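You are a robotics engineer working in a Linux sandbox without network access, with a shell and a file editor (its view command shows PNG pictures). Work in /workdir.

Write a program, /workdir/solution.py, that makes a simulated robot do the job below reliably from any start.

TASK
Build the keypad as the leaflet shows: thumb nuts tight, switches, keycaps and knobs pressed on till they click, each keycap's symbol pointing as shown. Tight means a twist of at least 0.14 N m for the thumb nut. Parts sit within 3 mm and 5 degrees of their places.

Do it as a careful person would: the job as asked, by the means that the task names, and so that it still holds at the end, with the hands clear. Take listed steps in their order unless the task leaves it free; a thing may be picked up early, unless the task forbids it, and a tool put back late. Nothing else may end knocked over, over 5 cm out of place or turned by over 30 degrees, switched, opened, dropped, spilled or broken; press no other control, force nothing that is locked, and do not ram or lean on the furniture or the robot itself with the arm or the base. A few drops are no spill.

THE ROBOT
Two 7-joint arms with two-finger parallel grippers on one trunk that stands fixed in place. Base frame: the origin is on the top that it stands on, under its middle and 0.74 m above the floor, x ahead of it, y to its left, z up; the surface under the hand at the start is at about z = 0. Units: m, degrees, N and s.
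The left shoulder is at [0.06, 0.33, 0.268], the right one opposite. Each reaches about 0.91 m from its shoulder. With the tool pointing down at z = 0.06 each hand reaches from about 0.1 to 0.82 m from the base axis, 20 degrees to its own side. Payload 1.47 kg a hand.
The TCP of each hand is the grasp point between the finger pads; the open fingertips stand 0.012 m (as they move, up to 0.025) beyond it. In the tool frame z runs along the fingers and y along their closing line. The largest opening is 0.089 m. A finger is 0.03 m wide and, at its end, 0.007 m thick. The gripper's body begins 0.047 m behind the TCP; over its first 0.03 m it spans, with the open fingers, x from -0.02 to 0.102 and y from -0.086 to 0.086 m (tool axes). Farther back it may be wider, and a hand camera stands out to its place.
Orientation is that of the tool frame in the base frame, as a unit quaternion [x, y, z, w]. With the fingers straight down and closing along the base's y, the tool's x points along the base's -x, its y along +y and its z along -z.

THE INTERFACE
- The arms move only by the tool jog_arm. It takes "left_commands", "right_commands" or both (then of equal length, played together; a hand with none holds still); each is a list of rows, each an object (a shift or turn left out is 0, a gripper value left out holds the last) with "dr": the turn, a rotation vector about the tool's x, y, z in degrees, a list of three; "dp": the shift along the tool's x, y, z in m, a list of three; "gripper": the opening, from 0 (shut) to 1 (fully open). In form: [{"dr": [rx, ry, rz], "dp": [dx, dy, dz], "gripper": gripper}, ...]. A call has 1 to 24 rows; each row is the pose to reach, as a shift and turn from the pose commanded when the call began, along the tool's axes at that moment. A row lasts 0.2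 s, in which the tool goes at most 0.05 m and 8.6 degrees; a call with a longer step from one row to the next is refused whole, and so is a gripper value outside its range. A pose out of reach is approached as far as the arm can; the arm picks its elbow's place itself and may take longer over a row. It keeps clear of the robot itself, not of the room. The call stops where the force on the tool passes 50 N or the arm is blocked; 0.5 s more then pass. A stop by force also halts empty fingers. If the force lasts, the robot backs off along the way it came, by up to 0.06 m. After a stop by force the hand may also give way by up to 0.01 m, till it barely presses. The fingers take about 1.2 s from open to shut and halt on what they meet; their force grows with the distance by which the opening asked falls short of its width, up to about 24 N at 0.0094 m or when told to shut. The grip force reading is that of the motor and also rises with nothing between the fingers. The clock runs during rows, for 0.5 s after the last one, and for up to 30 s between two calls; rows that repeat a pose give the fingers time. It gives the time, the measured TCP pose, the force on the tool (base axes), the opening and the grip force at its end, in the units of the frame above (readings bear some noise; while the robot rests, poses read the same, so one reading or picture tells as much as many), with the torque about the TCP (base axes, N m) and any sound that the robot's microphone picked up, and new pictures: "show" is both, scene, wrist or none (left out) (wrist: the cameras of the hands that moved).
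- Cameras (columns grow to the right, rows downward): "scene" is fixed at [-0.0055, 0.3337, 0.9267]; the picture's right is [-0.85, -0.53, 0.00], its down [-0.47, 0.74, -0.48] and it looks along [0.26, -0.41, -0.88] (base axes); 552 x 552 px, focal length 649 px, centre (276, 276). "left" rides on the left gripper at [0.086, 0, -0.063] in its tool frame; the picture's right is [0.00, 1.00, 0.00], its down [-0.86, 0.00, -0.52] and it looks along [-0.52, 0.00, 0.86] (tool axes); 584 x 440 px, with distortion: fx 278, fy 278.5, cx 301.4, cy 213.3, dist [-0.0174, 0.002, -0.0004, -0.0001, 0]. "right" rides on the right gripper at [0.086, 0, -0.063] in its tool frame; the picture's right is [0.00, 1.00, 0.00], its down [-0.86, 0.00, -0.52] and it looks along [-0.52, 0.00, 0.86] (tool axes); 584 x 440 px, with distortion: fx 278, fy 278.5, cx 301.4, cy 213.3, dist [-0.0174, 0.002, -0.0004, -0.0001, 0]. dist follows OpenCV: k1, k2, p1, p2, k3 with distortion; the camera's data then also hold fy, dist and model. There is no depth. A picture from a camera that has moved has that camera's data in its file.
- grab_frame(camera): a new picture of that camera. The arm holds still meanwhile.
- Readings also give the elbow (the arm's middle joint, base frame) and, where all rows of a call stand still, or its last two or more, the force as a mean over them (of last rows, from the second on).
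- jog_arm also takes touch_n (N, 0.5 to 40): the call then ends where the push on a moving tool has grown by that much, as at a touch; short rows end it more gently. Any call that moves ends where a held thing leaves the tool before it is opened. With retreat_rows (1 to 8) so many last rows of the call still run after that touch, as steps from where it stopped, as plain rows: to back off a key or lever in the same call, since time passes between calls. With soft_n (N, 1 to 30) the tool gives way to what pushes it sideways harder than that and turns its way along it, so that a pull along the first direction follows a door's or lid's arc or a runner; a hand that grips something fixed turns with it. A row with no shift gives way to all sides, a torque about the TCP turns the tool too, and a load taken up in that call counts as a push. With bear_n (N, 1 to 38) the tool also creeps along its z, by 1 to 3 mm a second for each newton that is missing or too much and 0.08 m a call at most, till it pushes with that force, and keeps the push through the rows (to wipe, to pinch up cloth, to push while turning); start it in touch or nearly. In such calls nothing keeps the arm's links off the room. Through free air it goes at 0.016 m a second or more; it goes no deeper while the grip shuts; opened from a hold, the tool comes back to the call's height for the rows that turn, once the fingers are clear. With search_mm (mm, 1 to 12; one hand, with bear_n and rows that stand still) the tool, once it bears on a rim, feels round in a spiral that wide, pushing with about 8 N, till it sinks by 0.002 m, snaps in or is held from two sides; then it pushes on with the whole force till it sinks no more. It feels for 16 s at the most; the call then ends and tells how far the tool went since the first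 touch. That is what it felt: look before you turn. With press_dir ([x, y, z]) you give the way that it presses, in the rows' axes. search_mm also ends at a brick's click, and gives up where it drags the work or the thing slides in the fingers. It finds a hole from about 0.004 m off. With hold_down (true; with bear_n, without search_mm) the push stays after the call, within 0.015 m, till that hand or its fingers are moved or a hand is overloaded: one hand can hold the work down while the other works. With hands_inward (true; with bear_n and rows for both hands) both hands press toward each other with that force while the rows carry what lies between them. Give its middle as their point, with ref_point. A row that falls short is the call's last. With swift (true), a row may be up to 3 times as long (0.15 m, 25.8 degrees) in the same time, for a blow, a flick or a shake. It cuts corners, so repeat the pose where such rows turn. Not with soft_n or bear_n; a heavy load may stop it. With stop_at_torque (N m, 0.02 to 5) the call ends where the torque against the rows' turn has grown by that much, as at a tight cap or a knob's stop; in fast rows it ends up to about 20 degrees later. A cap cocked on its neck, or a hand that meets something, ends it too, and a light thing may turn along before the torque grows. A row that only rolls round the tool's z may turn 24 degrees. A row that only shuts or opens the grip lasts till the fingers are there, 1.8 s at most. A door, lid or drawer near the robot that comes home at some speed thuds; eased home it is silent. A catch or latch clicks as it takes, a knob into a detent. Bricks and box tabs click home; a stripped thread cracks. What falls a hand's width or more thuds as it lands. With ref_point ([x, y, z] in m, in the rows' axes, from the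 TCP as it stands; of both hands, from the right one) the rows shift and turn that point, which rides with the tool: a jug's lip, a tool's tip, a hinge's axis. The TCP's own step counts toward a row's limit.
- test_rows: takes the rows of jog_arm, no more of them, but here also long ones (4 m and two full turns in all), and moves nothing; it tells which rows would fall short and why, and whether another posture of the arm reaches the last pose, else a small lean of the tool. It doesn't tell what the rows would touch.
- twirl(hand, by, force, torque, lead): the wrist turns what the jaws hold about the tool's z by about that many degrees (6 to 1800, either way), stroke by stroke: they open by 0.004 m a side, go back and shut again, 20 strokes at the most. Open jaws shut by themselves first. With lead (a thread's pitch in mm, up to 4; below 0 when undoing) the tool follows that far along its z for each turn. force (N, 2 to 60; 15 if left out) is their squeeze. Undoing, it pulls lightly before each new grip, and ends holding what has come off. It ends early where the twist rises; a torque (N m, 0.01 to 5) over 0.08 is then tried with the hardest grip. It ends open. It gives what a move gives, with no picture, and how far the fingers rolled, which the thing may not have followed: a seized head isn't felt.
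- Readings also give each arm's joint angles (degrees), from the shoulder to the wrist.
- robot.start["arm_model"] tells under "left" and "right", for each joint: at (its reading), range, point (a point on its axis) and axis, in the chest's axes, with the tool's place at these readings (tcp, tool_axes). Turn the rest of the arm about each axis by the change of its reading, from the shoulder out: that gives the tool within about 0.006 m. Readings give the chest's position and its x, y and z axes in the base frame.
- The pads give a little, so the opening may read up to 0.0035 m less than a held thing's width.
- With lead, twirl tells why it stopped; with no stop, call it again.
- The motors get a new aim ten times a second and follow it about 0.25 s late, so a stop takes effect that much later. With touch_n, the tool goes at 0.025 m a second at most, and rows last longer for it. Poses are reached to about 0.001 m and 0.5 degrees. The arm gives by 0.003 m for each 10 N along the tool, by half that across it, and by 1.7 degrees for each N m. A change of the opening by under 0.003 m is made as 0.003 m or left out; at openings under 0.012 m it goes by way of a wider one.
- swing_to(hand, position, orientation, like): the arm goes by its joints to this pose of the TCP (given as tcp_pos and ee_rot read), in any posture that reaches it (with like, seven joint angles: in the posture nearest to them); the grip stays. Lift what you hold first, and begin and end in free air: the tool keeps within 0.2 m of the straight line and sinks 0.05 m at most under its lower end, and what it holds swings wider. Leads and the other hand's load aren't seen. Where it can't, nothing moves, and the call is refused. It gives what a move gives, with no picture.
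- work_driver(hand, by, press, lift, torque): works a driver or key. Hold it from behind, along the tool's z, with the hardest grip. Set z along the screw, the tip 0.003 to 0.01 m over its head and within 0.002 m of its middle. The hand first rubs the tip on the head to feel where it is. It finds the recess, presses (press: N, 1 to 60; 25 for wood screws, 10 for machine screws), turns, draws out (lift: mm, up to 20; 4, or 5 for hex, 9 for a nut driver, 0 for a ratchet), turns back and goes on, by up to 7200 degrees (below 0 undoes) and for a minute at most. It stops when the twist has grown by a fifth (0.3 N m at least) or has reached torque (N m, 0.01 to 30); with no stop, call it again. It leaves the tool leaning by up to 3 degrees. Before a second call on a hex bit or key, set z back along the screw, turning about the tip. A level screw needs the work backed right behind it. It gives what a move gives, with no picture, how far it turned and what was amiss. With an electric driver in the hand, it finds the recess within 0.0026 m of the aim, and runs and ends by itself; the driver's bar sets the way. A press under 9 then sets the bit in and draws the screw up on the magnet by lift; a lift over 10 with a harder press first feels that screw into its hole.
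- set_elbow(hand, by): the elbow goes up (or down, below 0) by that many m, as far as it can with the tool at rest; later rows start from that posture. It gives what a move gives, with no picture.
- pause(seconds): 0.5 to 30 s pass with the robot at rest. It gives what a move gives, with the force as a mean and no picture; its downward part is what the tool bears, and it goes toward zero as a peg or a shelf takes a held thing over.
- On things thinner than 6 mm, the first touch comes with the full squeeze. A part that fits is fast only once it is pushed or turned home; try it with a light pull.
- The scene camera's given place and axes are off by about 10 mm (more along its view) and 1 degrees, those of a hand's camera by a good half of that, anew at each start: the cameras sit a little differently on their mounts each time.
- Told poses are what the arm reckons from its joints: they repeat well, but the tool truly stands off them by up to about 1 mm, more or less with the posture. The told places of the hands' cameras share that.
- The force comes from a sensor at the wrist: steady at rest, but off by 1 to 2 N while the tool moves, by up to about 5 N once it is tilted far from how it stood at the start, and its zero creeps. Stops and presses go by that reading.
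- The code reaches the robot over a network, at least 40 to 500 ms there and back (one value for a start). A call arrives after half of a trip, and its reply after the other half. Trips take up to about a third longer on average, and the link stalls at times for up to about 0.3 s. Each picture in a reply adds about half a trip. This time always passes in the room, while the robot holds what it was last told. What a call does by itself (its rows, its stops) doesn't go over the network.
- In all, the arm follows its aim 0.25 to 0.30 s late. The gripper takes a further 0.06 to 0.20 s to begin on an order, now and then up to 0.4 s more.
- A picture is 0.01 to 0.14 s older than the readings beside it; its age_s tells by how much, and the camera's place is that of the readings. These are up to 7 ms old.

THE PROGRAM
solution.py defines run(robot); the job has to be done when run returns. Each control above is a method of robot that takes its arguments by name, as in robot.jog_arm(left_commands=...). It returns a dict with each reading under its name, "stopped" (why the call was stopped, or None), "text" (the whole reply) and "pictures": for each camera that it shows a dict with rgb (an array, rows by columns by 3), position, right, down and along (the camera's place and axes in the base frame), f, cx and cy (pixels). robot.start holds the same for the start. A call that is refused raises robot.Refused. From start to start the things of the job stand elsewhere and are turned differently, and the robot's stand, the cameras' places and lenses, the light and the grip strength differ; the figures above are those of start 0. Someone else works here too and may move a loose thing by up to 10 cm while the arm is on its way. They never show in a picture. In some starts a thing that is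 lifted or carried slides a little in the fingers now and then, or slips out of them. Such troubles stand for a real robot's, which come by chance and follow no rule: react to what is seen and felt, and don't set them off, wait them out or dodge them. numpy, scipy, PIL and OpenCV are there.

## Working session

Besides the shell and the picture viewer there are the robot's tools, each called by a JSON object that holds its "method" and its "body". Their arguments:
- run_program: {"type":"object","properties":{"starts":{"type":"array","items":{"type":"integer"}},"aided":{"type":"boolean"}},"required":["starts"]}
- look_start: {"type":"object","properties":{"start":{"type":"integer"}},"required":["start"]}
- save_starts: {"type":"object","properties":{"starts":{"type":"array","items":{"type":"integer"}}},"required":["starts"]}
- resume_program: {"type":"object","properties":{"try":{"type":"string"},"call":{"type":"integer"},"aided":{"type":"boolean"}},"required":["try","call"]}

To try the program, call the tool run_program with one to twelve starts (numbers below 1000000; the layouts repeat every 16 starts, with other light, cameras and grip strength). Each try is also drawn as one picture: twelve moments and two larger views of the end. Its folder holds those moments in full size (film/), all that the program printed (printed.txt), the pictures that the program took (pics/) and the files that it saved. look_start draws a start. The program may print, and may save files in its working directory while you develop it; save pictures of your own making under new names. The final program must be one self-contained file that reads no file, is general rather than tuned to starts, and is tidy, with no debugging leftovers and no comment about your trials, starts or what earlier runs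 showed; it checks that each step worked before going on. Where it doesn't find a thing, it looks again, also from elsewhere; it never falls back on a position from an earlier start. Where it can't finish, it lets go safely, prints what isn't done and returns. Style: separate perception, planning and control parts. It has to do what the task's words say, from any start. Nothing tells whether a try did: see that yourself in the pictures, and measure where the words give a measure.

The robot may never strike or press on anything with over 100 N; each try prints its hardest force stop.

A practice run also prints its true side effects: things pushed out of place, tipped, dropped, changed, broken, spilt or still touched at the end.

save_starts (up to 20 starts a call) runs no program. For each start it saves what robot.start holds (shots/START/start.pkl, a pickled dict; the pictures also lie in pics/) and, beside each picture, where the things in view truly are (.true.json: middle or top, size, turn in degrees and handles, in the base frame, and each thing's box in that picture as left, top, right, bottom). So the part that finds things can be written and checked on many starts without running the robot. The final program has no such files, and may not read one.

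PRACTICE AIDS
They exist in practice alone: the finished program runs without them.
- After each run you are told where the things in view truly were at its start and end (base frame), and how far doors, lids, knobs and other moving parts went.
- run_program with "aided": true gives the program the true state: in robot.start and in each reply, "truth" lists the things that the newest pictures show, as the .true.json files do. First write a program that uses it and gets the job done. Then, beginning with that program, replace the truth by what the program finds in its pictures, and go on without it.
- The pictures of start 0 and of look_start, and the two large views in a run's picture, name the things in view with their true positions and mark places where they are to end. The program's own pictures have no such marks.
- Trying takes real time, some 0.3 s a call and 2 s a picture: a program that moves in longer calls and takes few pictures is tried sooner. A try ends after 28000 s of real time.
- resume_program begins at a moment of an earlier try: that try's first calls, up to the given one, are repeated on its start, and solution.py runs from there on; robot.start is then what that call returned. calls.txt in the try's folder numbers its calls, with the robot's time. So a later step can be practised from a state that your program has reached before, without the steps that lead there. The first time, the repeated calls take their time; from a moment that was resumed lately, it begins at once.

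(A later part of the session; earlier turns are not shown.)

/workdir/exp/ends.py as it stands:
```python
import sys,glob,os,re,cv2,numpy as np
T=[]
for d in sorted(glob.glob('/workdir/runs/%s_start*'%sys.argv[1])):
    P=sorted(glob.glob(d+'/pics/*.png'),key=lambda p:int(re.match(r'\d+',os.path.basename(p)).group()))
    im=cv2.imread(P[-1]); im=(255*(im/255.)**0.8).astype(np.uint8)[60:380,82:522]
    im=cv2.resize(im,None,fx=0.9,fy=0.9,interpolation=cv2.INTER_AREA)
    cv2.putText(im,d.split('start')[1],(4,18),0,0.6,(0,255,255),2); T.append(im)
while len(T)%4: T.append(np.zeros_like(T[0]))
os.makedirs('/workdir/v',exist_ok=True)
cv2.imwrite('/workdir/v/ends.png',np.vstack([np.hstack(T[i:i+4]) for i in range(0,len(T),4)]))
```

View /workdir/v/a.png

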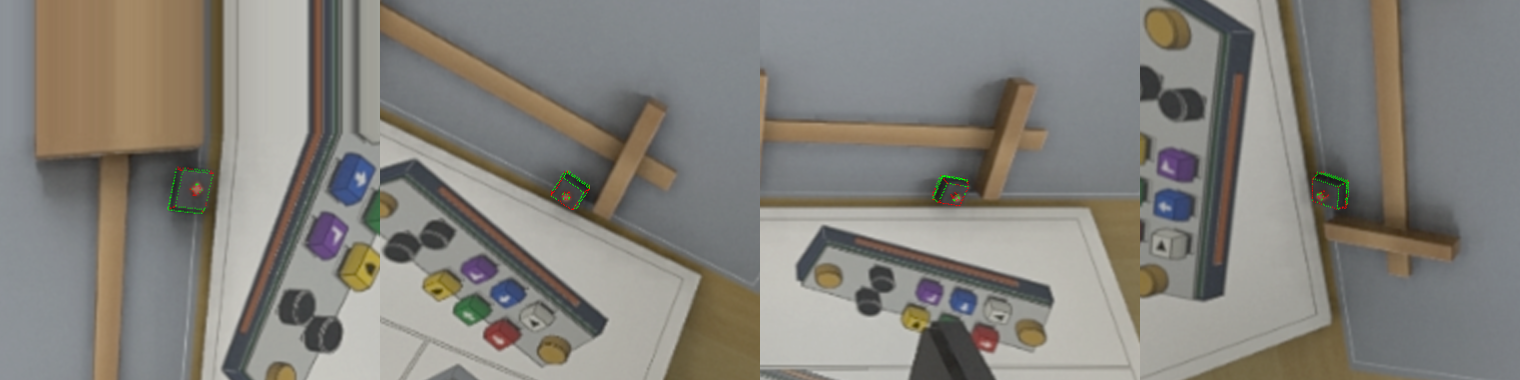

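```bash
cd /workdir; python3 exp/ends.py 065; cmp solution.py runs/065_start4001/solution.py && echo "solution.py is the file that was run"; python3 -m pyflakes solution.py; grep -nE "open\(|pickle|truth|import os" solution.py; grep -n "print(" solution.py
```

```text
solution.py is the file that was run
2171:                print(f"Trying again, as {trouble}.")
2597:    print("Not done: " + ", ".join(undone) if undone else "The keypad is built.")
python3.13: No module named pyflakes
```

View /workdir/v/ends.png

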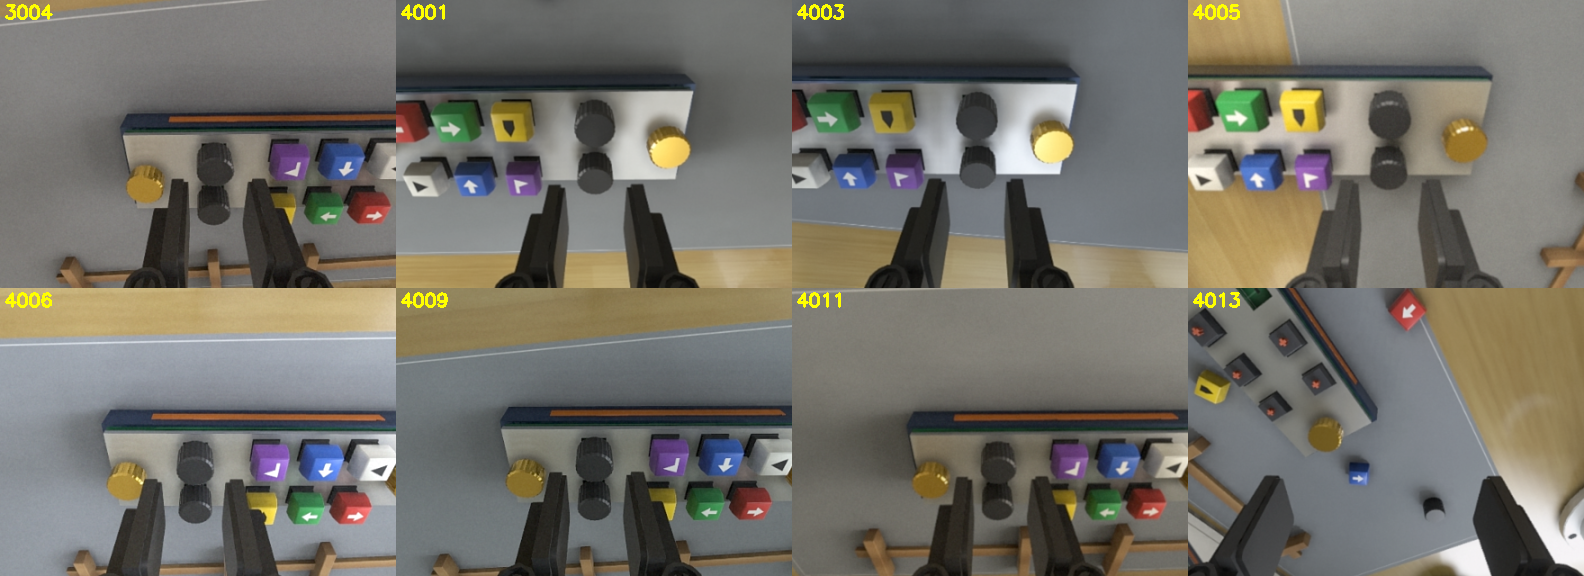

